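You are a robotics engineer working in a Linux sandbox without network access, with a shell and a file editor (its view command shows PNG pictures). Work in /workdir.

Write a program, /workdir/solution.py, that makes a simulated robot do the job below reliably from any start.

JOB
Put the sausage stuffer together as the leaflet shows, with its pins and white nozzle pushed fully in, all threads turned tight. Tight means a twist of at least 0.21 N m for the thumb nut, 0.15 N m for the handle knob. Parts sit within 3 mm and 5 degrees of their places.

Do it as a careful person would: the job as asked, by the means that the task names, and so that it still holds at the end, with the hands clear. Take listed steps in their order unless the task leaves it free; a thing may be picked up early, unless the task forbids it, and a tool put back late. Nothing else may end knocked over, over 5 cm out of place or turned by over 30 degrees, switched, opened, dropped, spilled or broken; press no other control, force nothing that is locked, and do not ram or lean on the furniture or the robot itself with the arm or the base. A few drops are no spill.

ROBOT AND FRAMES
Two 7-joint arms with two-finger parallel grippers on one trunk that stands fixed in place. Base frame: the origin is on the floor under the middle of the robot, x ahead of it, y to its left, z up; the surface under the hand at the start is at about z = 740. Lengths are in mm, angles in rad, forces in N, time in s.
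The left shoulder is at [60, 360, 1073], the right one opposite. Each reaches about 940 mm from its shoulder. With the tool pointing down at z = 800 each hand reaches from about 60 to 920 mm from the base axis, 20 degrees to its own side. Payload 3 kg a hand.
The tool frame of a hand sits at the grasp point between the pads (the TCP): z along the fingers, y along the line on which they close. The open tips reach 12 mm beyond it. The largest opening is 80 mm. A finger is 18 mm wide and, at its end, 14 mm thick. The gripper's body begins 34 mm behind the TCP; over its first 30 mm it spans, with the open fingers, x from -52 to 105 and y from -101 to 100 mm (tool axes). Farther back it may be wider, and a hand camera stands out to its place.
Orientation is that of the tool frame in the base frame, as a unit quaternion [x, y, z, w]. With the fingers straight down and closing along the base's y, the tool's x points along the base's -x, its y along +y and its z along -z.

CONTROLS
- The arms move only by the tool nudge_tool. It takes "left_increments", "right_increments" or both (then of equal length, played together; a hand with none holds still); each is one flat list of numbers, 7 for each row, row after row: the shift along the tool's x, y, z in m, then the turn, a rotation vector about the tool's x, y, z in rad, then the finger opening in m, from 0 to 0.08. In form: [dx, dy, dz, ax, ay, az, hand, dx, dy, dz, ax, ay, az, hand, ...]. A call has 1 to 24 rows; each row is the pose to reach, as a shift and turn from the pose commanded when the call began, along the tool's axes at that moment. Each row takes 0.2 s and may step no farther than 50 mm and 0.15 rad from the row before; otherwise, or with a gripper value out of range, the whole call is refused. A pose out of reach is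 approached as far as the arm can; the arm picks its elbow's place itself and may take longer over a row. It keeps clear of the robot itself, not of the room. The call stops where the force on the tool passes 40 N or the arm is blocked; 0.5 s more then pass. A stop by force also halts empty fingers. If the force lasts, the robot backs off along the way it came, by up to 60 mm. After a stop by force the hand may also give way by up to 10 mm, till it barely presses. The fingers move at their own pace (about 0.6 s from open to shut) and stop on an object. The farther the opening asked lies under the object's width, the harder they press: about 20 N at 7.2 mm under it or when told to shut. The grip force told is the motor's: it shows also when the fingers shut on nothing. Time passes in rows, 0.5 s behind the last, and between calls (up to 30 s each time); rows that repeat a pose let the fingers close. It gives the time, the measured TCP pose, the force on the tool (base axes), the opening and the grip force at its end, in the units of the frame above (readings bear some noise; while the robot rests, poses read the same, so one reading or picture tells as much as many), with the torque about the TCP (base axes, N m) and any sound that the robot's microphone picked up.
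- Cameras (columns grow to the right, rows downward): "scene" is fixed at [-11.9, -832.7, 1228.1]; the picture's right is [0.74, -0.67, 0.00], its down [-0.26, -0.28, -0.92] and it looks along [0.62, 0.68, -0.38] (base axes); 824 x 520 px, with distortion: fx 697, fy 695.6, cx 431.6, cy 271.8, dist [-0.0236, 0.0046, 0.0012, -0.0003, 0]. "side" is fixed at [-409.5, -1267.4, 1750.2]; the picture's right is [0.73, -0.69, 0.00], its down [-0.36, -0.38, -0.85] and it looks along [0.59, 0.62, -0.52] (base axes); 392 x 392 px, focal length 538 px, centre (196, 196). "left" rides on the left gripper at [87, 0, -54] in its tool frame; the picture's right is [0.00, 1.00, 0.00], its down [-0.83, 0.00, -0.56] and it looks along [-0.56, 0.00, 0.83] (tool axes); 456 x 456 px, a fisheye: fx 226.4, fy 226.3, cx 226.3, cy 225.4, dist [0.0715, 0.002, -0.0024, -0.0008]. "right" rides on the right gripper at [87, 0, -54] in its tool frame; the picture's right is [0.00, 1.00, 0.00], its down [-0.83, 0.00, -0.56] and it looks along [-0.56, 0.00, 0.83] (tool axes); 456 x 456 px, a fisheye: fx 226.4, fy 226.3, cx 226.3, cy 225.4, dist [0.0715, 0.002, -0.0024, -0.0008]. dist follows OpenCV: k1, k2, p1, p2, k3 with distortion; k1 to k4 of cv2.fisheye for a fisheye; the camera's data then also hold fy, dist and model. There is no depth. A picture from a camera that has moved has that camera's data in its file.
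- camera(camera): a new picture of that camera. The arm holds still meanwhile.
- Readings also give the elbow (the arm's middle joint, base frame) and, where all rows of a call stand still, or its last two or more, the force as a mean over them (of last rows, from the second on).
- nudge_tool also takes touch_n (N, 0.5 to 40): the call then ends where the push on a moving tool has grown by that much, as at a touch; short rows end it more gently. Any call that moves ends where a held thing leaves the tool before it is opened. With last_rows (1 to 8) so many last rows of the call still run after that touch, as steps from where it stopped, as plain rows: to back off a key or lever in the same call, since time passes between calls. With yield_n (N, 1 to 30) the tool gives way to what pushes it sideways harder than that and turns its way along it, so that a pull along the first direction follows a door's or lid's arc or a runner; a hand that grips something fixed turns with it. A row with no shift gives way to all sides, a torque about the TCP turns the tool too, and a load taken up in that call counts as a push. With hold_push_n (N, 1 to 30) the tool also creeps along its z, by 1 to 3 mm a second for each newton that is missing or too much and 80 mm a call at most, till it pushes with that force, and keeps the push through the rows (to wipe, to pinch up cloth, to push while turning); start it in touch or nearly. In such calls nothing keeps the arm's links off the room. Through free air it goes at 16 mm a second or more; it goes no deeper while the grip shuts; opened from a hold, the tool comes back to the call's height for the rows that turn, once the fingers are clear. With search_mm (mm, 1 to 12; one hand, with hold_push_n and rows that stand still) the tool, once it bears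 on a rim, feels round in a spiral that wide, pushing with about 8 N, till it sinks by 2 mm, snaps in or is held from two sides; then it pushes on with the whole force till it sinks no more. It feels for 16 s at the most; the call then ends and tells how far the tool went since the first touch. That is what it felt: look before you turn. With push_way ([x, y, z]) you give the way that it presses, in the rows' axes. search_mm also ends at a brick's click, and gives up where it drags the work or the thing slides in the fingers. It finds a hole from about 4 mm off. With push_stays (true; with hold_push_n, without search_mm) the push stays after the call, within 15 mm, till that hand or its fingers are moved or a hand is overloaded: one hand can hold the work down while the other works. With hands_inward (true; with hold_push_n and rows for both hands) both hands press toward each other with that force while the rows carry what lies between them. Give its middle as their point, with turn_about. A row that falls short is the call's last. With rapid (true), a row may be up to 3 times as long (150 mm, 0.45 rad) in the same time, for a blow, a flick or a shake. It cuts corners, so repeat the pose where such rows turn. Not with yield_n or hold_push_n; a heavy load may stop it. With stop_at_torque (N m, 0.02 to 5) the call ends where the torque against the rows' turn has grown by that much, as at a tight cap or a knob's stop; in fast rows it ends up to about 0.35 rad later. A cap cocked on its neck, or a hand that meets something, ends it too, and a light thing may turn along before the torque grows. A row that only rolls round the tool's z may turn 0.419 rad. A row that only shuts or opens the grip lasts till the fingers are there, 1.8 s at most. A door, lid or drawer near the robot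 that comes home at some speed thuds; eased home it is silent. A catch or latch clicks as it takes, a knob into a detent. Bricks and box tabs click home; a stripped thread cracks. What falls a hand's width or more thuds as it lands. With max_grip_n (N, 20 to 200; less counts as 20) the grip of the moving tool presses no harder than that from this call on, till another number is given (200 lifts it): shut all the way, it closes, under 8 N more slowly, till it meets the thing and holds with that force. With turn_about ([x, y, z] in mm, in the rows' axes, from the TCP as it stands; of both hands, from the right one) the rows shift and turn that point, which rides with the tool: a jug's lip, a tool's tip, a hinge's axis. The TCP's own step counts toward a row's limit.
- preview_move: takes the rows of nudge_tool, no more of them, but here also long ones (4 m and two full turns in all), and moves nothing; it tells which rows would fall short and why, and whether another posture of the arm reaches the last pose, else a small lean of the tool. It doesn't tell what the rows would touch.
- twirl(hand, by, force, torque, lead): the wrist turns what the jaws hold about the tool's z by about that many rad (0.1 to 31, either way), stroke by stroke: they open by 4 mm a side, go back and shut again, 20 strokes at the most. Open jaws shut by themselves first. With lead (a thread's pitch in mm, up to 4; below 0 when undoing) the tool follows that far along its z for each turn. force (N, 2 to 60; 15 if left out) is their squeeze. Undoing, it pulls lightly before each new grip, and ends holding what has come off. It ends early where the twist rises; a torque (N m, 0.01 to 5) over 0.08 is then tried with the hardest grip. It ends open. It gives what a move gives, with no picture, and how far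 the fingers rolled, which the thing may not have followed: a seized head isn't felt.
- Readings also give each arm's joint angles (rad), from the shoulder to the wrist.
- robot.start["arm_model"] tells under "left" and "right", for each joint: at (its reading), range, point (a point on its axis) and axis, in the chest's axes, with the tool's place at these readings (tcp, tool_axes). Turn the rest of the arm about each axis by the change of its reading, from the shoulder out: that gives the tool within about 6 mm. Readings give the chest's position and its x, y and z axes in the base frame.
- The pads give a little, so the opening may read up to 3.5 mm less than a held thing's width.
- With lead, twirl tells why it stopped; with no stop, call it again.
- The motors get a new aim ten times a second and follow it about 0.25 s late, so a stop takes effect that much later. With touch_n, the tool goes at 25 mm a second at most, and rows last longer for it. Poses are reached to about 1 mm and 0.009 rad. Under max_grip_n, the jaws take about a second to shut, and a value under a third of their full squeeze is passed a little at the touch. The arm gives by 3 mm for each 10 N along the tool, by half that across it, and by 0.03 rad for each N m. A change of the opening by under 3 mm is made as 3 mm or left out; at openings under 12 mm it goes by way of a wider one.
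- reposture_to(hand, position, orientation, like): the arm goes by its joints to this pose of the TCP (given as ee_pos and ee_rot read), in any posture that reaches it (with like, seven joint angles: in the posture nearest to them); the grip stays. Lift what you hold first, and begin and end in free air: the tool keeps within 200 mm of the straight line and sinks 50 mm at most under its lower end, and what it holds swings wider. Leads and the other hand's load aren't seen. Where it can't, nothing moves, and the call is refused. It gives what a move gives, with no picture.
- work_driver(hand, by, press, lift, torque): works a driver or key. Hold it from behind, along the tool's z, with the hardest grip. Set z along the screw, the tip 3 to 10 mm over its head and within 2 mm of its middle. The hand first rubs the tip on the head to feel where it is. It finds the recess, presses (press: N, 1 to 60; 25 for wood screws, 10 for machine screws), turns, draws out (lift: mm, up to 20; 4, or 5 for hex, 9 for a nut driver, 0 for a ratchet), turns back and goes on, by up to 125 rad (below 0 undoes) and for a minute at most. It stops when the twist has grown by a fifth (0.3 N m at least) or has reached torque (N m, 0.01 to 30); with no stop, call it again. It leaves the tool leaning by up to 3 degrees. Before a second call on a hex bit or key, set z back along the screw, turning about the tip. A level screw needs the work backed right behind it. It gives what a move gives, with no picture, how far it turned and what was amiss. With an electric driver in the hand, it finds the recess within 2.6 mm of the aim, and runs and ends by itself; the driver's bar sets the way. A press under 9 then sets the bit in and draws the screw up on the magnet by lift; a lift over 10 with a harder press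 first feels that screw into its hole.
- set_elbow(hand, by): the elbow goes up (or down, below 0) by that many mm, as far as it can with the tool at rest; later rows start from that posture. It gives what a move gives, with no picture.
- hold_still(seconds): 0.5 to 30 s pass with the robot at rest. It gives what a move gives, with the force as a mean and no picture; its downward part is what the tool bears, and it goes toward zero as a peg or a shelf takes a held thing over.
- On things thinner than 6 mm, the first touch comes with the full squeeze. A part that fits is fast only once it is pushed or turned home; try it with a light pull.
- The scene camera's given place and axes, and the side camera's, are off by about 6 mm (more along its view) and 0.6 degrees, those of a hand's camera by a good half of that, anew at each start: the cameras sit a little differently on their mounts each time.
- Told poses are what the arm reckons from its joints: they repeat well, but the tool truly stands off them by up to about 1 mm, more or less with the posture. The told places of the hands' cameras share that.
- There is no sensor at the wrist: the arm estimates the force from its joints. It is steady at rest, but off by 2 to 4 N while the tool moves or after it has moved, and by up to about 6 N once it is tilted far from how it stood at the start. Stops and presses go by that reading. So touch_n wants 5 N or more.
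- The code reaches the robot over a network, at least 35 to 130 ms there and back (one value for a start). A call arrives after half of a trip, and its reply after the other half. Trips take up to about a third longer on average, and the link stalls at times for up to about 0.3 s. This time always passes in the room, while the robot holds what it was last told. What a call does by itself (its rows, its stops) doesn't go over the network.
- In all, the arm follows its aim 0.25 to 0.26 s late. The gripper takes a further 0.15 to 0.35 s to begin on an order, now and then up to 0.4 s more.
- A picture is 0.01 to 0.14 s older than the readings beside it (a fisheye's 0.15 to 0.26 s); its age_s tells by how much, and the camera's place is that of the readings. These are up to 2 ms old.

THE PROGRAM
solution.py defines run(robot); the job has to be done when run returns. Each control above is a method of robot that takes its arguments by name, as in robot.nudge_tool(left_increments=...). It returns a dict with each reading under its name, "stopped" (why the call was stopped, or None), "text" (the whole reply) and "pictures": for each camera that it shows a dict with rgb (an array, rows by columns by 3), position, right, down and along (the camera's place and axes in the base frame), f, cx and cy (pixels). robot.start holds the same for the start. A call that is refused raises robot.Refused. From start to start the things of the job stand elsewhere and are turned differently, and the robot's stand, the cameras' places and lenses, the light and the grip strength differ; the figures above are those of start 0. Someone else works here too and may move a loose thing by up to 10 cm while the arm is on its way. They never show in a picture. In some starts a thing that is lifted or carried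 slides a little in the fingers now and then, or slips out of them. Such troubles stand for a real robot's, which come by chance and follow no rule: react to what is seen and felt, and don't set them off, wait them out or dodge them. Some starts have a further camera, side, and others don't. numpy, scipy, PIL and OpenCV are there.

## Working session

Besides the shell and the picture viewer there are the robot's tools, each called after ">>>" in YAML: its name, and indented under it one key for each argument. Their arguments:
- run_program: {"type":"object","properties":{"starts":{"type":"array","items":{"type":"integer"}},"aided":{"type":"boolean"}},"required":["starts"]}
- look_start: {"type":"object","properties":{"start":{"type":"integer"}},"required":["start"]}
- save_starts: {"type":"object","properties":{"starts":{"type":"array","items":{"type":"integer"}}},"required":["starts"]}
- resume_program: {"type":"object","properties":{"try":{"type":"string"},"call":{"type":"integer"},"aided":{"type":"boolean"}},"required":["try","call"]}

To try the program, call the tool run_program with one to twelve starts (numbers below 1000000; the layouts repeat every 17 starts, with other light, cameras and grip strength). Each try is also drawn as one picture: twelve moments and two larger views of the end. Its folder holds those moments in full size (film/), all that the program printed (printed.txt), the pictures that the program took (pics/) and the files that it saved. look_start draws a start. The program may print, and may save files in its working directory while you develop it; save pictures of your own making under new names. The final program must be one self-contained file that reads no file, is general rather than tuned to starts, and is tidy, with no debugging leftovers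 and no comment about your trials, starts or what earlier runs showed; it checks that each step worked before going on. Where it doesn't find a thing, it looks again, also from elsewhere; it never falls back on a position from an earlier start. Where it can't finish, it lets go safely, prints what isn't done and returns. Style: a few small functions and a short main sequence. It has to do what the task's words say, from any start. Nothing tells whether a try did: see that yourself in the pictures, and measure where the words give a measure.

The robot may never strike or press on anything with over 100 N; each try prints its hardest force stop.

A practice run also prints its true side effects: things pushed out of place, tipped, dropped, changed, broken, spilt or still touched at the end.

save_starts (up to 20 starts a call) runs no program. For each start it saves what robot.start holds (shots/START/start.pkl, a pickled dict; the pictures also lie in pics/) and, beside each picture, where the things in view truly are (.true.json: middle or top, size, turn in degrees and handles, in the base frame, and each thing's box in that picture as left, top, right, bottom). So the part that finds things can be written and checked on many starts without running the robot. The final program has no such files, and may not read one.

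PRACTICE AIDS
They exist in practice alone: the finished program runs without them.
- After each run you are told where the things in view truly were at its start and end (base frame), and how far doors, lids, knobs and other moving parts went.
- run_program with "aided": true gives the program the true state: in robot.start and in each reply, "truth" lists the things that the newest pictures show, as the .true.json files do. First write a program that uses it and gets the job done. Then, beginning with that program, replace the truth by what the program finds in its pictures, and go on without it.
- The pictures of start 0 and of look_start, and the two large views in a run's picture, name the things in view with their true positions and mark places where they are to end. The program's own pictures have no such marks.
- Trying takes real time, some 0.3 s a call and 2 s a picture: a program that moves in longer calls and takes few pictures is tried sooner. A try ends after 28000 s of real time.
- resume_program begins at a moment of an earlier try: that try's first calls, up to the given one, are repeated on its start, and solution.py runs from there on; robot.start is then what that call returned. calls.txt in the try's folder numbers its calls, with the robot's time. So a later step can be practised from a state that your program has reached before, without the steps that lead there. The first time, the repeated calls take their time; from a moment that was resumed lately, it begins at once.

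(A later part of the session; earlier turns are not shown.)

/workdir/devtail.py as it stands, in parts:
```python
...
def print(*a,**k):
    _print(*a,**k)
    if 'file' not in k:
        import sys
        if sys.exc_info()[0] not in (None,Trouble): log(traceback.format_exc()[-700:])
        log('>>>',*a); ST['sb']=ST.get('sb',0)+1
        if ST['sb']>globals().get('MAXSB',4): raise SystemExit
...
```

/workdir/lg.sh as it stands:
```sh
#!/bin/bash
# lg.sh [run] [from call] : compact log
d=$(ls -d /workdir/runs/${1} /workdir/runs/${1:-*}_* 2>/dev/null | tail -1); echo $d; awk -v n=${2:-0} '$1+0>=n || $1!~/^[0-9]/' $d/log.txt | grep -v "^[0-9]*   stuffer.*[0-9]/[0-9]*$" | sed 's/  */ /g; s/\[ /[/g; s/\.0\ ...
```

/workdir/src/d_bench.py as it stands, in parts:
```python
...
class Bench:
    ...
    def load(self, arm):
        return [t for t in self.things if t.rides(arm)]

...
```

>>> run_program:
  starts: [51,52,53,54,55,56,57,58,59,60,61,62]
  aided: true

```text
start 51: the program ran to its end; ended at 1888 s after 870 calls; force stops 0; side effects: none; picture: runs/067_start51/film.png
truly, at the start (base frame, mm): stuffer base middle [636.0, -150.0, 768.0], turned -90.0 degrees; column middle [728.0, 148.0, 834.0], turned -109.0 degrees; lock pin middle [516.0, -224.0, 748.0], turned -177.0 degrees; column middle [710.0, 96.0, 834.0], turned -109.0 degrees; lock pin middle [435.0, -8.0, 748.0], turned 150.0 degrees; stuffer barrel middle [634.0, -367.0, 797.0], turned 118.0 degrees; wide nozzle middle [646.0, 126.0, 770.0], turned -91.0 degrees; plunger middle [551.0, -572.0, 850.0], turned -177.0 degrees; barrel cover middle [476.0, -403.0, 754.0], turned -132.0 degrees; cross bar middle [583.0, 258.0, 746.0], turned 7.0 degrees; plunger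 handle middle [465.0, 115.0, 748.0], turned 150.0 degrees; narrow nozzle middle [692.0, 46.0, 827.0], turned -109.0 degrees; thumb nut middle [497.0, -21.0, 751.0], turned -103.0 degrees; thumb nut middle [759.0, -83.0, 751.0], turned -55.0 degrees; handle knob middle [473.0, -93.0, 752.0], turned 7.0 degrees; parts holder middle [676.0, 113.0, 767.0], turned -109.0 degrees
truly, at the end (base frame, mm): stuffer base middle [636.0, -150.0, 768.0], turned -90.0 degrees; column middle [640.0, -238.0, 844.0], turned -91.0 degrees; lock pin middle [629.0, -62.0, 780.0], turned -89.0 degrees; column middle [640.0, -62.0, 844.0], turned -91.0 degrees; lock pin middle [628.0, -238.0, 780.0], turned -91.0 degrees; stuffer barrel middle [626.0, -150.0, 813.0], turned -91.0 degrees; wide nozzle middle [537.0, -149.0, 778.0], turned 85.0 degrees; plunger middle [641.0, -150.0, 870.0], turned 40.0 degrees; barrel cover middle [641.0, -150.0, 878.0], turned -28.0 degrees; cross bar middle [641.0, -150.0, 912.0], turned -90.0 degrees; plunger handle middle [640.0, -151.0, 958.0], turned 90.0 degrees; narrow nozzle middle [690.0, -216.0, 813.0], turned -150.0 degrees; thumb nut middle [640.0, -62.0, 929.0], turned -122.0 degrees; thumb nut middle [640.0, -238.0, 929.0], turned 2.0 degrees; handle knob middle [641.0, -150.0, 978.0], turned 167.0 degrees
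Setback: the pin is no longer where it was
The stuffer is put together.

start 52: the program ran to its end; ended at 1849 s after 858 calls; force stops 0; side effects: none; picture: runs/067_start52/film.png
truly, at the start (base frame, mm): stuffer base middle [672.0, -140.0, 768.0], turned -88.0 degrees; column middle [717.0, 186.0, 834.0], turned -62.0 degrees; lock pin middle [783.0, -255.0, 748.0], turned -177.0 degrees; column middle [742.0, 137.0, 834.0], turned -62.0 degrees; lock pin middle [520.0, -208.0, 748.0], turned -161.0 degrees; stuffer barrel middle [785.0, -389.0, 797.0], turned 152.0 degrees; wide nozzle middle [677.0, 112.0, 770.0], turned -44.0 degrees; plunger middle [774.0, -552.0, 850.0], turned -82.0 degrees; barrel cover middle [625.0, -469.0, 754.0], turned -129.0 degrees; cross bar middle [580.0, 130.0, 746.0], turned -90.0 degrees; plunger handle middle [511.0, 185.0, 748.0], turned -112.0 degrees; narrow nozzle middle [767.0, 90.0, 827.0], turned -62.0 degrees; thumb nut middle [469.0, 60.0, 751.0], turned 55.0 degrees; thumb nut middle [550.0, -277.0, 751.0], turned 175.0 degrees; handle knob middle [483.0, -311.0, 752.0], turned 136.0 degrees; parts holder middle [707.0, 125.0, 767.0], turned -62.0 degrees
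truly, at the end (base frame, mm): stuffer base middle [641.0, -141.0, 768.0], turned -88.0 degrees; column middle [648.0, -229.0, 844.0], turned -89.0 degrees; lock pin middle [631.0, -54.0, 780.0], turned -89.0 degrees; column middle [642.0, -53.0, 844.0], turned -89.0 degrees; lock pin middle [637.0, -230.0, 780.0], turned -87.0 degrees; stuffer barrel middle [632.0, -142.0, 813.0], turned -88.0 degrees; wide nozzle middle [542.0, -144.0, 777.0], turned 79.0 degrees; plunger middle [646.0, -142.0, 870.0], turned -101.0 degrees; barrel cover middle [646.0, -142.0, 878.0], turned -67.0 degrees; cross bar middle [645.0, -142.0, 912.0], turned -88.0 degrees; plunger handle middle [647.0, -143.0, 958.0], turned -88.0 degrees; narrow nozzle middle [698.0, -206.0, 813.0], turned -104.0 degrees; thumb nut middle [642.0, -53.0, 929.0], turned 52.0 degrees; thumb nut middle [648.0, -229.0, 929.0], turned -176.0 degrees; handle knob middle [646.0, -142.0, 978.0], turned 145.0 degrees
The stuffer is put together.

start 53: the program ran to its end; ended at 3064 s after 1507 calls; force stops 2, the hardest at 40 N; side effects: none; picture: runs/067_start53/film.png
truly, at the start (base frame, mm): stuffer base middle [626.0, -168.0, 768.0], turned 125.0 degrees; column middle [715.0, 171.0, 834.0], turned -126.0 degrees; lock pin middle [436.0, -143.0, 748.0], turned 122.0 degrees; column middle [683.0, 126.0, 834.0], turned -126.0 degrees; lock pin middle [443.0, -287.0, 748.0], turned -96.0 degrees; stuffer barrel middle [468.0, -535.0, 797.0], turned 155.0 degrees; wide nozzle middle [631.0, 173.0, 770.0], turned -108.0 degrees; plunger middle [645.0, -419.0, 850.0], turned -77.0 degrees; barrel cover middle [429.0, -363.0, 754.0], turned -90.0 degrees; cross bar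 middle [454.0, 139.0, 746.0], turned -77.0 degrees; plunger handle middle [375.0, 102.0, 748.0], turned -99.0 degrees; narrow nozzle middle [652.0, 83.0, 827.0], turned -126.0 degrees; thumb nut middle [394.0, -16.0, 751.0], turned 4.0 degrees; thumb nut middle [376.0, -245.0, 751.0], turned 106.0 degrees; handle knob middle [631.0, -605.0, 752.0], turned 139.0 degrees; parts holder middle [656.0, 152.0, 767.0], turned -126.0 degrees
truly, at the end (base frame, mm): stuffer base middle [576.0, -68.0, 768.0], turned 125.0 degrees; column middle [623.0, -143.0, 844.0], turned -56.0 degrees; lock pin middle [633.0, -136.0, 780.0], turned 137.0 degrees; column middle [523.0, 1.0, 844.0], turned -56.0 degrees; lock pin middle [532.0, 8.0, 780.0], turned 126.0 degrees; stuffer barrel middle [584.0, -63.0, 813.0], turned 125.0 degrees; wide nozzle middle [658.0, -12.0, 778.0], turned -82.0 degrees; plunger middle [572.0, -71.0, 870.0], turned 76.0 degrees; barrel cover middle [572.0, -71.0, 878.0], turned -90.0 degrees; cross bar middle [573.0, -72.0, 912.0], turned -55.0 degrees; plunger handle middle [572.0, -70.0, 958.0], turned 128.0 degrees; narrow nozzle middle [494.0, -45.0, 813.0], turned -107.0 degrees; thumb nut middle [623.0, -143.0, 929.0], turned -10.0 degrees; thumb nut middle [523.0, 1.0, 929.0], turned 145.0 degrees; handle knob middle [572.0, -71.0, 978.0], turned 4.0 degrees
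Setback: the right arm stopped: it cannot get there
Setback: the pin does not go in
Setback: the pin is not in its place
Setback: the right arm stopped: stopped in row 5 (right hand): the held thing left the tool; the commanded pose is now the measured one
Setback: the fingers came down on something at the white nozzle
The stuffer is put together.

start 54: the program ran to its end; ended at 2722 s after 1147 calls; force stops 0; side effects: none; picture: runs/067_start54/film.png
truly, at the start (base frame, mm): stuffer base middle [679.0, -23.0, 768.0], turned -175.0 degrees; column middle [767.0, 332.0, 834.0], turned -86.0 degrees; lock pin middle [660.0, 144.0, 748.0], turned -111.0 degrees; column middle [770.0, 277.0, 834.0], turned -86.0 degrees; lock pin middle [508.0, -87.0, 748.0], turned -176.0 degrees; stuffer barrel middle [734.0, -260.0, 797.0], turned 140.0 degrees; wide nozzle middle [700.0, 279.0, 770.0], turned -68.0 degrees; plunger middle [633.0, -487.0, 850.0], turned -130.0 degrees; barrel cover middle [569.0, -200.0, 754.0], turned 64.0 degrees; cross bar middle [560.0, 303.0, 746.0], turned 105.0 degrees; plunger handle middle [462.0, 80.0, 748.0], turned -110.0 degrees; narrow nozzle middle [774.0, 224.0, 827.0], turned -86.0 degrees; thumb nut middle [418.0, -334.0, 751.0], turned -104.0 degrees; thumb nut middle [505.0, -311.0, 751.0], turned 120.0 degrees; handle knob middle [473.0, -255.0, 752.0], turned -11.0 degrees; parts holder middle [733.0, 279.0, 767.0], turned -86.0 degrees
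truly, at the end (base frame, mm): stuffer base middle [652.0, -25.0, 768.0], turned -175.0 degrees; column middle [564.0, -37.0, 844.0], turned -176.0 degrees; lock pin middle [563.0, -21.0, 779.0], turned -176.0 degrees; column middle [740.0, -22.0, 844.0], turned -176.0 degrees; lock pin middle [739.0, -11.0, 780.0], turned -177.0 degrees; stuffer barrel middle [651.0, -16.0, 813.0], turned -176.0 degrees; wide nozzle middle [644.0, 74.0, 777.0], turned -9.0 degrees; plunger middle [651.0, -31.0, 870.0], turned 37.0 degrees; barrel cover middle [651.0, -30.0, 878.0], turned 171.0 degrees; cross bar middle [651.0, -30.0, 912.0], turned 5.0 degrees; plunger handle middle [651.0, -30.0, 958.0], turned -175.0 degrees; narrow nozzle middle [590.0, -84.0, 813.0], turned -114.0 degrees; thumb nut middle [564.0, -37.0, 929.0], turned -61.0 degrees; thumb nut middle [740.0, -22.0, 929.0], turned 52.0 degrees; handle knob middle [651.0, -31.0, 978.0], turned 15.0 degrees
Setback: the knob does not get tight
The stuffer is put together.

start 55: the program ran to its end; ended at 2633 s after 1247 calls; force stops 0; side effects: none; picture: runs/067_start55/film.png
truly, at the start (base frame, mm): stuffer base middle [552.0, -14.0, 768.0], turned -171.0 degrees; column middle [686.0, 276.0, 834.0], turned -102.0 degrees; lock pin middle [431.0, 132.0, 748.0], turned -62.0 degrees; column middle [675.0, 222.0, 834.0], turned -102.0 degrees; lock pin middle [580.0, 116.0, 748.0], turned 85.0 degrees; stuffer barrel middle [575.0, -247.0, 797.0], turned 8.0 degrees; wide nozzle middle [608.0, 244.0, 770.0], turned -83.0 degrees; plunger middle [667.0, -421.0, 850.0], turned -65.0 degrees; barrel cover middle [430.0, -297.0, 754.0], turned 171.0 degrees; cross bar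 middle [521.0, 269.0, 746.0], turned 87.0 degrees; plunger handle middle [430.0, 225.0, 748.0], turned 43.0 degrees; narrow nozzle middle [664.0, 170.0, 827.0], turned -102.0 degrees; thumb nut middle [419.0, -196.0, 751.0], turned -114.0 degrees; thumb nut middle [359.0, -189.0, 751.0], turned -90.0 degrees; handle knob middle [579.0, -421.0, 752.0], turned 156.0 degrees; leaflet middle [857.0, -119.0, 873.0], turned -98.0 degrees
truly, at the end (base frame, mm): stuffer base middle [552.0, -14.0, 768.0], turned -171.0 degrees; column middle [466.0, -32.0, 844.0], turned -172.0 degrees; lock pin middle [637.0, 8.0, 780.0], turned -171.0 degrees; column middle [639.0, -4.0, 844.0], turned 8.0 degrees; lock pin middle [464.0, -20.0, 780.0], turned -170.0 degrees; stuffer barrel middle [550.0, -5.0, 813.0], turned -171.0 degrees; wide nozzle middle [536.0, 84.0, 778.0], turned -111.0 degrees; plunger middle [552.0, -19.0, 870.0], turned 103.0 degrees; barrel cover middle [552.0, -19.0, 878.0], turned -91.0 degrees; cross bar middle [552.0, -18.0, 912.0], turned -171.0 degrees; plunger handle middle [552.0, -20.0, 958.0], turned 9.0 degrees; narrow nozzle middle [495.0, -78.0, 813.0], turned -125.0 degrees; thumb nut middle [466.0, -32.0, 929.0], turned -155.0 degrees; thumb nut middle [639.0, -4.0, 929.0], turned 64.0 degrees; handle knob middle [552.0, -19.0, 978.0], turned -78.0 degrees
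Setback: the pin is no longer where it was
Setback: the pin does not go in
The stuffer is put together.

start 56: the program ran to its end; ended at 1918 s after 871 calls; force stops 0; side effects: none; picture: runs/067_start56/film.png
truly, at the start (base frame, mm): stuffer base middle [739.0, -25.0, 768.0], turned -96.0 degrees; column middle [752.0, 324.0, 834.0], turned -73.0 degrees; lock pin middle [619.0, -256.0, 748.0], turned 59.0 degrees; column middle [769.0, 272.0, 834.0], turned -73.0 degrees; lock pin middle [589.0, 370.0, 748.0], turned -88.0 degrees; stuffer barrel middle [751.0, -321.0, 797.0], turned 15.0 degrees; wide nozzle middle [700.0, 258.0, 770.0], turned -54.0 degrees; plunger middle [883.0, -371.0, 850.0], turned -69.0 degrees; barrel cover middle [613.0, -517.0, 754.0], turned -8.0 degrees; cross bar middle [873.0, 230.0, 746.0], turned -91.0 degrees; plunger handle middle [590.0, 71.0, 748.0], turned 114.0 degrees; narrow nozzle middle [784.0, 221.0, 827.0], turned -73.0 degrees; thumb nut middle [556.0, -60.0, 751.0], turned -6.0 degrees; thumb nut middle [556.0, -195.0, 751.0], turned -147.0 degrees; handle knob middle [539.0, -398.0, 752.0], turned -82.0 degrees; parts holder middle [731.0, 266.0, 767.0], turned -73.0 degrees
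truly, at the end (base frame, mm): stuffer base middle [709.0, -28.0, 768.0], turned -96.0 degrees; column middle [704.0, -116.0, 844.0], turned -97.0 degrees; lock pin middle [692.0, -115.0, 780.0], turned -95.0 degrees; column middle [723.0, 59.0, 844.0], turned -97.0 degrees; lock pin middle [711.0, 60.0, 780.0], turned -95.0 degrees; stuffer barrel middle [700.0, -27.0, 813.0], turned -95.0 degrees; wide nozzle middle [610.0, -19.0, 779.0], turned 32.0 degrees; plunger middle [715.0, -28.0, 870.0], turned -162.0 degrees; barrel cover middle [715.0, -29.0, 878.0], turned 91.0 degrees; cross bar middle [714.0, -29.0, 912.0], turned 84.0 degrees; plunger handle middle [715.0, -28.0, 958.0], turned 84.0 degrees; narrow nozzle middle [756.0, -100.0, 813.0], turned 173.0 degrees; thumb nut middle [723.0, 59.0, 929.0], turned 30.0 degrees; thumb nut middle [704.0, -116.0, 929.0], turned -131.0 degrees; handle knob middle [715.0, -28.0, 978.0], turned -128.0 degrees
The stuffer is put together.

start 57: the program ran to its end; ended at 1929 s after 861 calls; force stops 0; side effects: none; picture: runs/067_start57/film.png
truly, at the start (base frame, mm): stuffer base middle [709.0, -75.0, 768.0], turned -86.0 degrees; column middle [828.0, 233.0, 834.0], turned -93.0 degrees; lock pin middle [565.0, -221.0, 748.0], turned 70.0 degrees; column middle [825.0, 178.0, 834.0], turned -93.0 degrees; lock pin middle [853.0, -191.0, 748.0], turned -97.0 degrees; stuffer barrel middle [819.0, -367.0, 797.0], turned -77.0 degrees; wide nozzle middle [756.0, 189.0, 770.0], turned -75.0 degrees; plunger middle [508.0, -426.0, 850.0], turned 13.0 degrees; barrel cover middle [684.0, -336.0, 754.0], turned 177.0 degrees; cross bar middle [635.0, 224.0, 746.0], turned -83.0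 degrees; plunger handle middle [540.0, 177.0, 748.0], turned -33.0 degrees; narrow nozzle middle [823.0, 125.0, 827.0], turned -93.0 degrees; thumb nut middle [545.0, -31.0, 751.0], turned -103.0 degrees; thumb nut middle [654.0, -243.0, 751.0], turned -101.0 degrees; handle knob middle [849.0, -457.0, 752.0], turned -121.0 degrees; parts holder middle [788.0, 185.0, 767.0], turned -93.0 degrees
truly, at the end (base frame, mm): stuffer base middle [679.0, -79.0, 768.0], turned -86.0 degrees; column middle [677.0, 9.0, 844.0], turned 93.0 degrees; lock pin middle [678.0, -167.0, 780.0], turned -87.0 degrees; column middle [689.0, -167.0, 844.0], turned -86.0 degrees; lock pin middle [666.0, 8.0, 780.0], turned -87.0 degrees; stuffer barrel middle [670.0, -80.0, 813.0], turned -87.0 degrees; wide nozzle middle [580.0, -85.0, 777.0], turned 81.0 degrees; plunger middle [684.0, -80.0, 870.0], turned 178.0 degrees; barrel cover middle [684.0, -79.0, 878.0], turned 76.0 degrees; cross bar middle [684.0, -79.0, 912.0], turned -86.0 degrees; plunger handle middle [684.0, -80.0, 958.0], turned -86.0 degrees; narrow nozzle middle [737.0, -141.0, 813.0], turned 170.0 degrees; thumb nut middle [689.0, -167.0, 929.0], turned -99.0 degrees; thumb nut middle [677.0, 9.0, 929.0], turned -89.0 degrees; handle knob middle [684.0, -80.0, 978.0], turned 30.0 degrees
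The stuffer is put together.

start 58: the program ran to its end; ended at 2249 s after 1013 calls; force stops 0; side effects: none; picture: runs/067_start58/film.png
truly, at the start (base frame, mm): stuffer base middle [740.0, -74.0, 768.0], turned 106.0 degrees; column middle [784.0, 253.0, 834.0], turned -102.0 degrees; lock pin middle [578.0, -41.0, 748.0], turned -101.0 degrees; column middle [773.0, 200.0, 834.0], turned -102.0 degrees; lock pin middle [478.0, 44.0, 748.0], turned -176.0 degrees; stuffer barrel middle [624.0, -341.0, 797.0], turned -18.0 degrees; wide nozzle middle [706.0, 221.0, 770.0], turned -83.0 degrees; plunger middle [800.0, -375.0, 850.0], turned 97.0 degrees; barrel cover middle [589.0, -487.0, 754.0], turned -77.0 degrees; cross bar middle [578.0, 242.0, 746.0], turned 87.0 degrees; plunger handle middle [486.0, 279.0, 748.0], turned 10.0 degrees; narrow nozzle middle [762.0, 148.0, 827.0], turned -102.0 degrees; thumb nut middle [814.0, -248.0, 751.0], turned 81.0 degrees; thumb nut middle [600.0, -229.0, 751.0], turned 104.0 degrees; handle knob middle [489.0, -159.0, 752.0], turned -158.0 degrees; parts holder middle [737.0, 212.0, 767.0], turned -102.0 degrees
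truly, at the end (base frame, mm): stuffer base middle [611.0, -80.0, 768.0], turned 103.0 degrees; column middle [587.0, 5.0, 844.0], turned -78.0 degrees; lock pin middle [599.0, 8.0, 780.0], turned 103.0 degrees; column middle [625.0, -166.0, 844.0], turned -78.0 degrees; lock pin middle [637.0, -164.0, 780.0], turned 104.0 degrees; stuffer barrel middle [620.0, -77.0, 813.0], turned 103.0 degrees; wide nozzle middle [707.0, -57.0, 778.0], turned -81.0 degrees; plunger middle [606.0, -81.0, 870.0], turned -12.0 degrees; barrel cover middle [606.0, -80.0, 878.0], turned 174.0 degrees; cross bar middle [606.0, -80.0, 912.0], turned 102.0 degrees; plunger handle middle [606.0, -81.0, 958.0], turned -77.0 degrees; narrow nozzle middle [544.0, -26.0, 813.0], turned -107.0 degrees; thumb nut middle [587.0, 5.0, 929.0], turned 81.0 degrees; thumb nut middle [625.0, -166.0, 929.0], turned -105.0 degrees; handle knob middle [606.0, -81.0, 978.0], turned 139.0 degrees
Setback: the pin is no longer where it was
Setback: the right arm stopped: stopped in row 14 (right hand): the held thing left the tool; the commanded pose is now the measured one
Setback: the left arm stopped: stopped in row 4 (left hand): the held thing left the tool; the commanded pose is now the measured one
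The stuffer is put together.

start 59: the program ran to its end; ended at 1180 s after 690 calls; force stops 0; side effects: stuff pin is still touched; picture: runs/067_start59/film.png
truly, at the start (base frame, mm): stuffer base middle [775.0, -161.0, 768.0], turned -88.0 degrees; column middle [743.0, 235.0, 834.0], turned -92.0 degrees; lock pin middle [573.0, -231.0, 748.0], turned -10.0 degrees; column middle [741.0, 180.0, 834.0], turned -92.0 degrees; lock pin middle [491.0, 8.0, 748.0], turned -50.0 degrees; stuffer barrel middle [799.0, -351.0, 797.0], turned -91.0 degrees; wide nozzle middle [672.0, 190.0, 770.0], turned -73.0 degrees; plunger middle [534.0, -87.0, 850.0], turned -106.0 degrees; barrel cover middle [710.0, -547.0, 754.0], turned -5.0 degrees; cross bar middle [567.0, 141.0, 746.0], turned 91.0 degrees; plunger handle middle [509.0, 177.0, 748.0], turned -78.0 degrees; narrow nozzle middle [740.0, 127.0, 827.0], turned -92.0 degrees; thumb nut middle [611.0, -403.0, 751.0], turned -51.0 degrees; thumb nut middle [644.0, -24.0, 751.0], turned -119.0 degrees; handle knob middle [825.0, -443.0, 752.0], turned 176.0 degrees; parts holder middle [704.0, 186.0, 767.0], turned -92.0 degrees
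truly, at the end (base frame, mm): stuffer base middle [775.0, -161.0, 768.0], turned -88.0 degrees; column middle [783.0, -249.0, 844.0], turned -88.0 degrees; lock pin middle [755.0, -36.0, 765.0], turned 103.0 degrees; column middle [775.0, -73.0, 844.0], turned -88.0 degrees; lock pin middle [760.0, -74.0, 779.0], turned -87.0 degrees; stuffer barrel middle [799.0, -351.0, 797.0], turned -91.0 degrees; wide nozzle middle [672.0, 190.0, 770.0], turned -73.0 degrees; plunger middle [522.0, -600.0, 850.0], turned -168.0 degrees; barrel cover middle [710.0, -547.0, 754.0], turned -5.0 degrees; cross bar middle [567.0, 141.0, 746.0], turned 91.0 degrees; plunger handle middle [509.0, 177.0, 748.0], turned -78.0 degrees; narrow nozzle middle [831.0, -225.0, 813.0], turned -178.0 degrees; thumb nut middle [611.0, -403.0, 751.0], turned -51.0 degrees; thumb nut middle [644.0, -24.0, 751.0], turned -119.0 degrees; handle knob middle [825.0, -443.0, 752.0], turned 176.0 degrees; parts holder middle [704.0, 186.0, 767.0], turned -92.0 degrees
Setback: the pin is not in its place
Setback: the fingers came down on something at the pin
Setback: the fingers came down on something at the pin
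Setback: the fingers came down on something at the pin
Setback: the fingers came down on something at the pin
Setback: the fingers came down on something at the pin
Setback: the fingers came down on something at the pin
Setback: the fingers came down on something at the pin
Setback: the fingers came down on something at the pin

start 60: the program ran to its end; ended at 2091 s after 954 calls; force stops 0; side effects: none; picture: runs/067_start60/film.png
truly, at the start (base frame, mm): stuffer base middle [780.0, -136.0, 768.0], turned -78.0 degrees; column middle [801.0, 179.0, 834.0], turned -91.0 degrees; lock pin middle [615.0, 112.0, 748.0], turned -52.0 degrees; column middle [800.0, 124.0, 834.0], turned -91.0 degrees; lock pin middle [633.0, -46.0, 748.0], turned 104.0 degrees; stuffer barrel middle [889.0, -522.0, 797.0], turned -45.0 degrees; wide nozzle middle [730.0, 132.0, 770.0], turned -73.0 degrees; plunger middle [586.0, -464.0, 850.0], turned -107.0 degrees; barrel cover middle [716.0, -449.0, 754.0], turned -76.0 degrees; cross bar middle [532.0, 71.0, 746.0], turned 100.0 degrees; plunger handle middle [890.0, 225.0, 748.0], turned 65.0 degrees; narrow nozzle middle [799.0, 71.0, 827.0], turned -91.0 degrees; thumb nut middle [530.0, -200.0, 751.0], turned -161.0 degrees; thumb nut middle [654.0, -340.0, 751.0], turned 147.0 degrees; handle knob middle [695.0, -557.0, 752.0], turned -8.0 degrees; parts holder middle [763.0, 129.0, 767.0], turned -91.0 degrees
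truly, at the end (base frame, mm): stuffer base middle [781.0, -136.0, 768.0], turned -78.0 degrees; column middle [767.0, -49.0, 844.0], turned -79.0 degrees; lock pin middle [755.0, -51.0, 780.0], turned -79.0 degrees; column middle [802.0, -221.0, 844.0], turned -79.0 degrees; lock pin middle [791.0, -223.0, 780.0], turned -80.0 degrees; stuffer barrel middle [771.0, -138.0, 813.0], turned -79.0 degrees; wide nozzle middle [683.0, -154.0, 778.0], turned 97.0 degrees; plunger middle [785.0, -135.0, 870.0], turned 22.0 degrees; barrel cover middle [785.0, -135.0, 878.0], turned 22.0 degrees; cross bar middle [784.0, -135.0, 912.0], turned -79.0 degrees; plunger handle middle [784.0, -136.0, 958.0], turned 103.0 degrees; narrow nozzle middle [846.0, -190.0, 813.0], turned -140.0 degrees; thumb nut middle [802.0, -221.0, 929.0], turned -129.0 degrees; thumb nut middle [767.0, -49.0, 929.0], turned -167.0 degrees; handle knob middle [785.0, -135.0, 978.0], turned 47.0 degrees
Setback: the pin is no longer where it was
The stuffer is put together.

start 61: the program ran to its end; ended at 1422 s after 821 calls; force stops 1, the hardest at 40 N; side effects: none; picture: runs/067_start61/film.png
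truly, at the start (base frame, mm): stuffer base middle [664.0, -31.0, 768.0], turned 56.0 degrees; column middle [752.0, 317.0, 834.0], turned -78.0 degrees; lock pin middle [480.0, 135.0, 748.0], turned 10.0 degrees; column middle [763.0, 264.0, 834.0], turned -78.0 degrees; lock pin middle [438.0, 60.0, 748.0], turned -94.0 degrees; stuffer barrel middle [726.0, -277.0, 797.0], turned 79.0 degrees; wide nozzle middle [693.0, 256.0, 770.0], turned -59.0 degrees; plunger middle [549.0, -415.0, 850.0], turned -116.0 degrees; barrel cover middle [540.0, -262.0, 754.0], turned 8.0 degrees; cross bar middle [583.0, 253.0, 746.0], turned -90.0 degrees; plunger handle middle [503.0, 306.0, 748.0], turned -90.0 degrees; narrow nozzle middle [774.0, 212.0, 827.0], turned -78.0 degrees; thumb nut middle [486.0, -146.0, 751.0], turned 0.0 degrees; thumb nut middle [418.0, -152.0, 751.0], turned 62.0 degrees; handle knob middle [829.0, -360.0, 752.0], turned -170.0 degrees; parts holder middle [726.0, 261.0, 767.0], turned -78.0 degrees
truly, at the end (base frame, mm): stuffer base middle [584.0, -29.0, 768.0], turned 47.0 degrees; column middle [641.0, 39.0, 844.0], turned -133.0 degrees; lock pin middle [529.0, -98.0, 780.0], turned 47.0 degrees; column middle [521.0, -90.0, 844.0], turned -133.0 degrees; lock pin middle [545.0, -92.0, 764.0], turned -5.0 degrees; stuffer barrel middle [466.0, -615.0, 797.0], turned 0.0 degrees; wide nozzle middle [693.0, 256.0, 770.0], turned -59.0 degrees; plunger middle [549.0, -415.0, 850.0], turned -116.0 degrees; barrel cover middle [540.0, -262.0, 754.0], turned 8.0 degrees; cross bar middle [583.0, 253.0, 746.0], turned -90.0 degrees; plunger handle middle [503.0, 306.0, 748.0], turned -90.0 degrees; narrow nozzle middle [590.0, 57.0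, 813.0], turned -118.0 degrees; thumb nut middle [758.0, -524.0, 751.0], turned -15.0 degrees; thumb nut middle [418.0, -152.0, 751.0], turned 62.0 degrees; handle knob middle [829.0, -360.0, 752.0], turned -170.0 degrees; leaflet middle [960.0, 7.0, 873.0], turned -77.0 degrees
Setback: the right arm stopped: stopped in row 1 (right hand): the arm was blocked (hand on something outside); the commanded pose is now the measured one
Setback: the right arm stopped: stopped in row 7 (right hand): the force on the tool passed its limit at 40 N (the readings are from after the stop); the commanded pose is now the measured one
Setback: no way to bring the pin to its place
Setback: no way to bring the pin to its place
Setback: no way to bring the pin to its place
Setback: no way to bring the pin to its place
Setback: no way to bring the pin to its place
Setback: no way to bring the pin to its place
Setback: no way to bring the pin to its place

start 62: the program ran to its end; ended at 1281 s after 767 calls; force stops 0; side effects: none; picture: runs/067_start62/film.png
truly, at the start (base frame, mm): stuffer base middle [743.0, -62.0, 768.0], turned -82.0 degrees; column middle [822.0, 279.0, 834.0], turned -106.0 degrees; lock pin middle [498.0, 21.0, 748.0], turned 134.0 degrees; column middle [807.0, 226.0, 834.0], turned -106.0 degrees; lock pin middle [580.0, -119.0, 748.0], turned 162.0 degrees; stuffer barrel middle [784.0, -356.0, 797.0], turned 26.0 degrees; wide nozzle middle [742.0, 253.0, 770.0], turned -88.0 degrees; plunger middle [761.0, -535.0, 850.0], turned 9.0 degrees; barrel cover middle [538.0, -223.0, 754.0], turned -90.0 degrees; cross bar middle [599.0, 245.0, 746.0], turned -79.0 degrees; plunger handle middle [590.0, 67.0, 748.0], turned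 40.0 degrees; narrow nozzle middle [792.0, 175.0, 827.0], turned -106.0 degrees; thumb nut middle [505.0, -95.0, 751.0], turned -110.0 degrees; thumb nut middle [581.0, -17.0, 751.0], turned -78.0 degrees; handle knob middle [530.0, -380.0, 752.0], turned -8.0 degrees; leaflet middle [978.0, 19.0, 873.0], turned -92.0 degrees
truly, at the end (base frame, mm): stuffer base middle [714.0, -35.0, 768.0], turned -82.0 degrees; column middle [730.0, -122.0, 844.0], turned -82.0 degrees; lock pin middle [694.0, 51.0, 780.0], turned -82.0 degrees; column middle [706.0, 53.0, 844.0], turned -82.0 degrees; lock pin middle [719.0, -123.0, 780.0], turned -82.0 degrees; stuffer barrel middle [704.0, -37.0, 813.0], turned -82.0 degrees; wide nozzle middle [615.0, -50.0, 777.0], turned -69.0 degrees; plunger middle [643.0, -263.0, 762.0], turned 32.0 degrees; barrel cover middle [538.0, -223.0, 754.0], turned -90.0 degrees; cross bar middle [599.0, 245.0, 746.0], turned -79.0 degrees; plunger handle middle [600.0, -475.0, 748.0], turned 30.0 degrees; narrow nozzle middle [776.0, -92.0, 813.0], turned 172.0 degrees; thumb nut middle [505.0, -95.0, 751.0], turned -110.0 degrees; thumb nut middle [503.0, 151.0, 751.0], turned -23.0 degrees; handle knob middle [530.0, -380.0, 752.0], turned -8.0 degrees; leaflet middle [978.0, 19.0, 873.0], turned -92.0 degrees
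Setback: the right arm stopped: stopped in row 7 (right hand): the held thing left the tool; the commanded pose is now the measured one
Setback: no way to bring the plunger to its place
Setback: no way to bring the plunger to its place
Setback: no way to bring the plunger to its place
Setback: no way to bring the plunger to its place
Setback: no way to bring the plunger to its place
Setback: no way to bring the plunger to its place
Setback: no way to bring the plunger to its place
Setback: no way to bring the plunger to its place
```

```bash
cd /workdir; ls runs/067_start54 | grep -v "^[ohlmse][0-9]" | head -20; grep -h "END" runs/067_*/log.txt; ./lg.sh 067_start54 | grep -n -i "pin\|STEP" | head -60
```

```text
calls.txt
film
film.png
log.txt
pics
printed.txt
solution.py
views1079.pkl
views29.pkl
views86.pkl
870 END t 1888/2986 cpu 144 mem 247
858 END t 1849/2831 cpu 136 mem 248
1507 END t 3064/4398 cpu 300 mem 217
1147 END t 2722/5828 cpu 142 mem 217
1247 END t 2633/4037 cpu 221 mem 247
871 END t 1918/2966 cpu 181 mem 217
861 END t 1929/3371 cpu 156 mem 218
1013 END t 2249/3451 cpu 205 mem 217
690 END t 1180/1270 cpu 204 mem 268
954 END t 2091/3594 cpu 170 mem 217
821 END t 1422/1596 cpu 266 mem 271
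767 END t 1281/1418 cpu 207 mem 283
3:29 STEP 0 yellow nozzle
4:29 PLAN pin to [431 -175] left from [508 -88] grip 4 cost 15 t 37/131
5:33 locate pin [-1.3 0 1.6 -0] 0.70/114 col 0.85 e [-1 -1 0] t0
6:36 locate pin [-0.1 0 -1.6 -0] 0.49/137 col 0.69 e [-2 1 0] t0
26:113 STEP 1 column
39:144 STEP 2 column
53:181 STEP 3 pin
54:181 PLAN pin SEAT left from [431 -177] grip 0 cost 4 t 283/369
55:187 locate pin [-0.6 0 1.6 0] 0.75/113 col 0.87 e [-2 1 0] t0
56:190 locate pin [1.1 0 0 -0] 0.72/124 col 0.37 e [-1 -0 0] t0
63:212 stuffer [-0 0 -0 -0] 0.71/1122 pin [-0 -2.2 3.7 0.4 0 -0.2] 0.62/103 col 0.25
64:212 TRUE pin [-88.4 -16.3 39] y0 t2 z30.0;
66:219 stuffer [-0 -0 0 -0] 0.64/1722 pin [0.2 -1.6 3.7 0.3 -0 0.1] 0.70/101 col 0.52
67:219 TRUE pin [-88.4 -16.3 39] y0 t2 z30.0;
70:228 stuffer [-0 -0 0 -0] 0.66/1713 pin [-0 -0.7 2.3 0.1 -0.1 -0.3] 0.85/102 col 0.53
71:228 TRUE pin [-89.1 -12.3 40] y0 t2 z31.0;
74:237 stuffer [-0 -0 0 -0] 0.65/1706 pin [-0.1 -0.9 1 0.1 -0.6 -0.8] 0.83/101 col 0.55
75:237 TRUE pin [-89 -11.3 40] y-1 t2 z31.0;
78:246 stuffer [0 0 0 -0] 0.65/1710 pin [-0.1 -1.1 -1.1 0.1 -0.3 -0.4] 0.75/101 col 0.57
79:246 TRUE pin [-89 -11.3 40] y-1 t2 z31.0;
82:255 stuffer [-0 -0 0 -0] 0.64/1721 pin [-0.3 -1 0.3 0.1 -0.3 -0.4] 0.80/102 col 0.54
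83:255 TRUE pin [-89 -11.3 40] y-1 t2 z31.0;
84:255 STEP 4 pin
85:255 PLAN pin SEAT left from [660 143] grip 0 cost 3 t 392/485
86:260 locate pin [0.1 0 -0.3 -0] 0.74/112 col 0.76 e [0 1 0] t0
87:263 locate pin [-1 0 0.9 0] 0.60/121 col 0.78 e [1 -1 0] t0
94:284 stuffer [-0 0 -0 -0] 0.73/1127 pin [-0.5 -1.2 4.8 0.2 0.3 0.1] 0.81/103 col 0.30
95:284 TRUE pin [87.2 -16.7 40] y-1 t2 z30.0; pin [-89 -11.3 40] y-1 t2 z31.0;
97:291 stuffer [0 -0 -0 -0] 0.65/1712 pin [0.3 -1.2 4.6 -0.3 -0.3 -0.4] 0.82/101 col 0.47
98:291 TRUE pin [87.2 -16.7 40] y-1 t2 z30.0; pin [-89 -11.3 40] y-1 t2 z31.0;
101:300 stuffer [-0 0 -0 -0] 0.67/1724 pin [-0.2 -0.8 1.6 0.4 -0.3 -0.6] 0.74/101 col 0.48
102:300 TRUE pin [87.6 -12.7 40] y-1 t2 z31.0; pin [-89 -11.3 40] y-1 t2 z31.0;
105:309 stuffer [-0 0 0 -0] 0.65/1736 pin [0.1 -1 0.3 0.6 -0.4 -0.3] 0.68/101 col 0.49
106:309 TRUE pin [87.6 -12.7 40] y0 t2 z31.0; pin [-89 -11.3 40] y-1 t2 z31.0;
109:318 stuffer [-0 0 -0 -0] 0.67/1732 pin [0 -1.2 -0.4 0.5 -0.3 0.3] 0.70/101 col 0.49
110:318 TRUE pin [87.6 -12.7 40] y0 t2 z31.0; pin [-89 -11.3 40] y0 t2 z31.0;
111:318 STEP 5 barrel
123:347 STEP 6 white nozzle
138:376 STEP 7 plunger
154:408 STEP 8 cover
171:441 STEP 9 bar
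189:478 STEP 10 nut
213:561 STEP 11 nut
244:674 STEP 12 handle
```

```bash
cd /workdir && export OMP_NUM_THREADS=1 && cat > v/trace.py <<'E'
import sys,glob,pickle,numpy as np,re
def rel(TR,names):
    B=[u for u in TR if u['name']=='stuffer base']
    if not B: return None
    a=np.radians(B[-1]['yaw']); R=np.array([[np.cos(a),np.sin(a)],[-np.sin(a),np.cos(a)]]); out={}
    for u in TR:
        if u['name'] in names:
            p=R@(np.array(u['centre'][:2])-B[-1]['centre'][:2])-[0,4]
            if np.hypot(*p)<135: out[u['name'][:4]+('+' if p[0]>40 else '-' if p[0]<-40 else '')]='%.1f,%.0f,y%d'%(p[1],u['centre'][2]-740,(u['yaw']-B[-1]['yaw']+180)%360-180) if u['name']!='wide nozzle' else '%.1f,%.0f'%(p[1],u['centre'][2]-740)
    return out
if __name__=='__main__':
  for d in sys.argv[1:]:
    last={}; print(d,end=': ')
    for f in sorted(glob.glob(f'/workdir/runs/{d}/[mhl][0-9]*.pkl'),key=lambda f:int(re.findall(r'(\d+)\.pkl',f)[0])):
        s=pickle.load(open(f,'rb')); o=rel(s['truth'],('lock pin','wide nozzle')) or {}
        for k,v in o.items():
            if s['k']>4 and (k not in last or abs(float(v.split(',')[0])-float(last[k].split(',')[0]))>1.2): print('[%d k%d %s %s]'%(s['n'],s['k'],k,v),end=' '); last[k]=v
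    print()
E
python v/trace.py 067_start5{1,2,3,4,5,6,7,8} 067_start60
```

```text
067_start51: [412 k5 lock- -11.0,40,y0] [412 k5 lock+ -11.0,40,y0] [461 k6 wide -134.0,39] [469 k6 wide -103.0,38] 
067_start52: [386 k5 lock- -11.0,40,y0] [386 k5 lock+ -11.1,40,y0] [435 k6 wide -131.1,39] [443 k6 wide -103.0,37] 
067_start53: [850 k5 lock- -11.7,40,y76] [850 k5 lock+ -11.5,40,y0] [905 k6 wide -106.1,38] [1443 k13 wide -107.5,38] [1495 k13 wide -103.3,38] 
067_start54: [323 k5 lock+ -12.7,40,y0] [323 k5 lock- -11.3,40,y0] [376 k6 wide -104.2,38] [1115 k13 lock+ -15.7,39,y-1] 
067_start55: [658 k5 lock- -12.4,40,y0] [658 k5 lock+ -10.9,40,y0] [717 k6 wide -133.2,40] [725 k6 wide -103.3,38] 
067_start56: [340 k5 lock+ -11.8,40,y0] [340 k5 lock- -11.2,40,y0] [414 k6 wide -104.5,38] 
067_start57: [310 k5 lock+ -11.1,40,y0] [310 k5 lock- -10.9,40,y0] [359 k6 wide -134.2,41] [367 k6 wide -103.1,37] 
067_start58: [380 k5 lock+ -12.1,40,y0] [380 k5 lock- -10.4,40,y0] [428 k6 wide -134.8,41] [436 k6 wide -102.3,38] [609 k8 wide -104.4,38] [1010 k13 wide -102.7,38] 
067_start60: [379 k5 lock- -10.8,40,y0] [379 k5 lock+ -12.3,40,y0] [432 k6 wide -104.8,38] [952 k13 wide -103.6,38] 
```

```bash
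cd /workdir && ./lg.sh 067_start54 470 200 | grep -v "feel left.*free" | cut -c1-200 | head -90
```

```text
/workdir/runs/067_start54
474 feel left 3.1 touch F [0.4 -0.4 -0.9]
478 stuffer [-0.4 -0.1 0.4 0.1] 0.72/1245 bar [0.7 1.1 -0.5 0.3 0.1 -0.1] 0.86/439 col 0.32
478 TRUE bar [-0.6 0.1 172] y179 t0 z166.0;
478 STEP 10 nut
478 PLAN nut SEAT right from [505 -312] grip 0 cost 5 t 727/883
484 locate nut [1.5 0.5 0 -0] 0.52/87 col 0.74 e [0 -1 0] t0
487 locate nut [0.7 0.2 0 0] 0.46/117 col 0.64 e [1 -1 0] t0
491 take True width 30.8
495 held [-0.6 -0 -0.7 0 -0 -0] 0.46/204 col 0.65 e [-1 -1 -0] t0
495 stuffer [0.4 -0.2 0 -0] 0.61/1666 column [0.4 0.3 -1.6 0 0 -1.6] 0.54/115 col 0.00
498 held [-0.5 -0.1 -0.9 0 -0 0] 0.48/181 col 0.51 e [-0 -1 -0] t0
498 stuffer [-0.2 0.1 0.7 0.1] 0.64/1992 column [0.2 0 -1.6 0 0 -0.9] 0.76/189 col 0.01
501 held [-0.4 0.3 -0.8 0 -0 -0] 0.47/181 col 0.50 e [-1 -2 -1] t0
501 stuffer [0.2 -0.3 -0.2 0] 0.63/2055 column [-0.3 -0.5 -1.6 0 0 -0.8] 0.77/183 col 0.01
505 feel left 9.6 touch F [0.8 -2.2 1.1]
507 held [-0.2 -0 -1 0 -0 -0] 0.45/195 col 0.48 e [-1 -1 -1] t0
507 stuffer [0.5 0.2 0.2 -0] 0.61/1980 column [-0.5 -0.5 -1.6 0 0 -0.6] 0.75/171 col 0.01
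512 feel left 2.8 touch F [1.5 -1.8 1.8]
517 stuffer [-0.1 0 0.2 -0] 0.56/1670 nut [-1.4 0.7 6.8 -0.3 -0 -0] 0.47/174 col 0.54
517 TRUE nut [-88.9 0.8 196] y-170 t0 z185.0;
520 stuffer [0.1 -2 -0.3 0.2] 0.60/2045 column [-0.1 -0.6 -1.6 0 0 -0.7] 0.85/123 col 0.00
552 twirl the twist at the wrist rose to the torque asked for
558 twist True need 0.62 [(0.16, 40.0), (0.57, 29.1), (0.66, 29.1), (0.9, 29.1)]
561 stuffer [0 -0 -0.1 -0] 0.60/1422 nut [-1.1 0.8 -1 -0.1 -0.2 -0] 0.42/118 col 0.59
561 TRUE nut [-87.9 0.7 189] y-136 t0 z178.0;
561 STEP 11 nut
561 PLAN nut to [584 -225] right from [418 -334] grip 1 cost 6 t 1013/1351
564 locate nut [0 0.5 0 -0] 0.57/70 col 0.74 e [-0 -0 0] t0
567 locate nut [-0.8 0.3 0 0] 0.43/116 col 0.79 e [0 -0 0] t0
571 take True width 30.2
574 held [-0.2 0.4 -1 -0 -0 0] 0.36/159 col 0.43 e [0 -0 -1] t0
576 feel left 3.2 touch F [-0.2 -1.2 0.2]
578 PLAN nut SEAT right from [584 -225] grip 0 cost 2 t 1043/1382
581 locate nut [1.1 -0.4 0 -0] 0.55/87 col 0.80 e [-1 -1 0] t0
584 locate nut [0.3 0.7 0 0] 0.42/117 col 0.54 e [-0 -1 0] t0
588 take True width 31.9
591 held [0 0.1 -0.8 0 -0 -0] 0.36/209 col 0.43 e [-1 -1 -0] t0
591 stuffer [0.4 -0.4 0.1 0.1] 0.60/1593 column [0 0.1 -0.6 -0 0 0] 0.70/148 col 0.00
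594 held [-0.4 0.2 -0.8 -0 -0 -0] 0.38/209 col 0.51 e [-1 -1 -1] t0
594 stuffer [-0.1 -0.1 0.3 -0] 0.62/1771 column [-0.6 -0.7 -0.6 -0 0 0.3] 0.78/214 col 0.00
597 held [-0.4 0.2 -0.6 -0 -0 -0] 0.33/209 col 0.47 e [-1 -1 -0] t0
597 stuffer [-0.1 -0.1 -0.1 0] 0.62/1754 column [-0.6 -0.7 -0.6 -0 0 0.2] 0.79/209 col 0.00
601 feel left 7.6 touch F [0.8 -1.6 1.2]
603 held [-0.3 0.6 -0.4 -0 -0 -0] 0.37/206 col 0.45 e [-1 -2 -0] t0
603 stuffer [0.2 -0 0.1 -0.1] 0.61/1716 column [-0.7 -0.9 -0.6 -0 0 0] 0.79/192 col 0.00
613 stuffer [0.1 -0.1 0.4 0] 0.54/1833 nut [-1.4 2 7.6 -0.2 -0.7 0] 0.49/174 col 0.50
613 TRUE nut [87.6 -0.6 196] y76 t0 z185.0; nut [-88.9 0.8 189] y-136 t0 z178.0;
617 stuffer [-1 -0.2 -0.7 0] 0.60/1559 column [-1.2 -0.9 -0.6 0 0 -1] 0.92/113 col 0.00
665 twirl the twist at the wrist rose to the torque asked for
671 twist True need 0.46 [(-0.0, 40.0), (0.37, 29.1), (0.54, 29.1), (0.5, 29.1)]
674 stuffer [0 -0 0.1 0] 0.60/1783 nut [-1.8 1.9 0.8 -0.2 -0.4 -0] 0.48/174 col 0.75
674 TRUE nut [87.6 -0.6 189] y112 t0 z178.0; nut [-87.9 0.7 189] y-135 t0 z178.0;
674 STEP 12 handle
674 PLAN handle SEAT right from [462 79] grip 0 cost 2 t 1386/1959
679 locate handle [1.6 -0.1 0 -0] 0.86/166 col 0.76 e [-1 -1 0] t0
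682 locate handle [0.6 0.5 0 -0.1] 0.84/217 col 0.34 e [-1 -2 0] t0
686 take True width 25.5
690 held [0.1 0.1 -0.5 -0.1 0.3 0.1] 0.70/330 col 0.19 e [-2 -1 -1] t0
690 stuffer [-0.2 -0.2 -0.2 -0.3] 0.59/1089 plunger [-2.3 1.1 -0.9 -0 0 0] 0.28/77 col 0.00
693 held [-0.3 0.4 -0.3 -0 0.3 0.1] 0.76/328 col 0.16 e [-1 -1 -0] t0
693 stuffer [0.8 -0.3 0.5 0.1] 0.53/1461 plunger [-2.3 1.1 -0.9 -0 0 0] 0.44/99 col 0.00
696 held [-0.2 0.1 -0.3 -0 0.4 0] 0.71/330 col 0.15 e [-1 -1 -0] t0
696 stuffer [-0.4 0.5 -0.4 -0.1] 0.56/1101 plunger [-2.3 1.1 -0.9 -0 0 0] 0.00/0 col 0.00
699 held [-0.1 -0 -0.4 -0 0.5 0] 0.72/330 col 0.16 e [-2 -1 -0] t0
699 stuffer [0.1 -0.1 -0 0] 0.57/1116 plunger [-2.3 1.1 -0.9 -0 0 0] 0.00/0 col 0.00
703 feel left 32.8 touch F [1.4 -2.1 0.2]
705 held [-0.1 0 -0.2 -0 0.5 -0] 0.72/330 col 0.15 e [-2 -1 -0] t0
705 stuffer [0.1 0.1 -0.3 -0] 0.56/1152 plunger [-2.3 1.1 -0.9 -0 0 0] 0.00/0 col 0.00
710 feel left 32.6 touch F [0.6 -1.7 0]
715 feel left 32.8 touch F [-0.3 -2.1 -0.3]
717 held [-0.2 0.2 -0.3 -0 0.5 0] 0.72/330 col 0.15 e [-1 -0 -0] t1
717 stuffer [-0.1 -0.3 0.1 0] 0.55/1170 plunger [-2.3 1.1 -0.9 -0 0 0] 0.00/0 col 0.00
722 feel left 32.6 touch F [-0.1 -0.7 0.1]
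727 feel left 32.6 touch F [0.1 -2 0.5]
729 held [-0.1 0.3 -0.4 -0 0.4 0] 0.72/329 col 0.15 e [-1 -0 -0] t1
729 stuffer [0.2 0.3 0 0] 0.55/1163 plunger [-2.3 1.1 -0.9 -0 0 0] 0.00/0 col 0.00
734 feel left 32.7 touch F [0.4 -1.3 -0.2]
739 feel left 32.8 touch F [-0.4 -1.8 0.8]
741 held [-0.4 0.1 -0.4 -0.1 0.4 -0] 0.71/330 col 0.17 e [-2 -1 -0] t0
741 stuffer [-0.4 -0.1 -0 -0] 0.56/1150 plunger [-2.3 1.1 -0.9 -0 0 0] 0.00/0 col 0.00
746 feel left 32.8 touch F [-0.7 -2.1 1]
751 feel left 32.8 touch F [0.2 -1.5 0.7]
753 held [-0.3 0.3 -0.6 -0 0.3 0] 0.72/329 col 0.15 e [-1 -0 -0] t1
753 stuffer [0.2 -0.2 0.2 0] 0.55/1165 plunger [-2.3 1.1 -0.9 -0 0 0] 0.00/0 col 0.00
758 feel left 32.8 touch F [0.1 -1.4 -0.2]
767 stuffer [0.3 0.4 0.2 -0.3] 0.58/1434 handle [0.7 -1.1 -0.7 0.1 -0.5 0.5] 0.75/336 col 0.25
767 TRUE handle [0.4 1 218] y0 t0 z210.0;
767 STEP 13 knob
767 PLAN knob SEAT right from [473 -256] grip 0 cost 2 t 1486/2116
```

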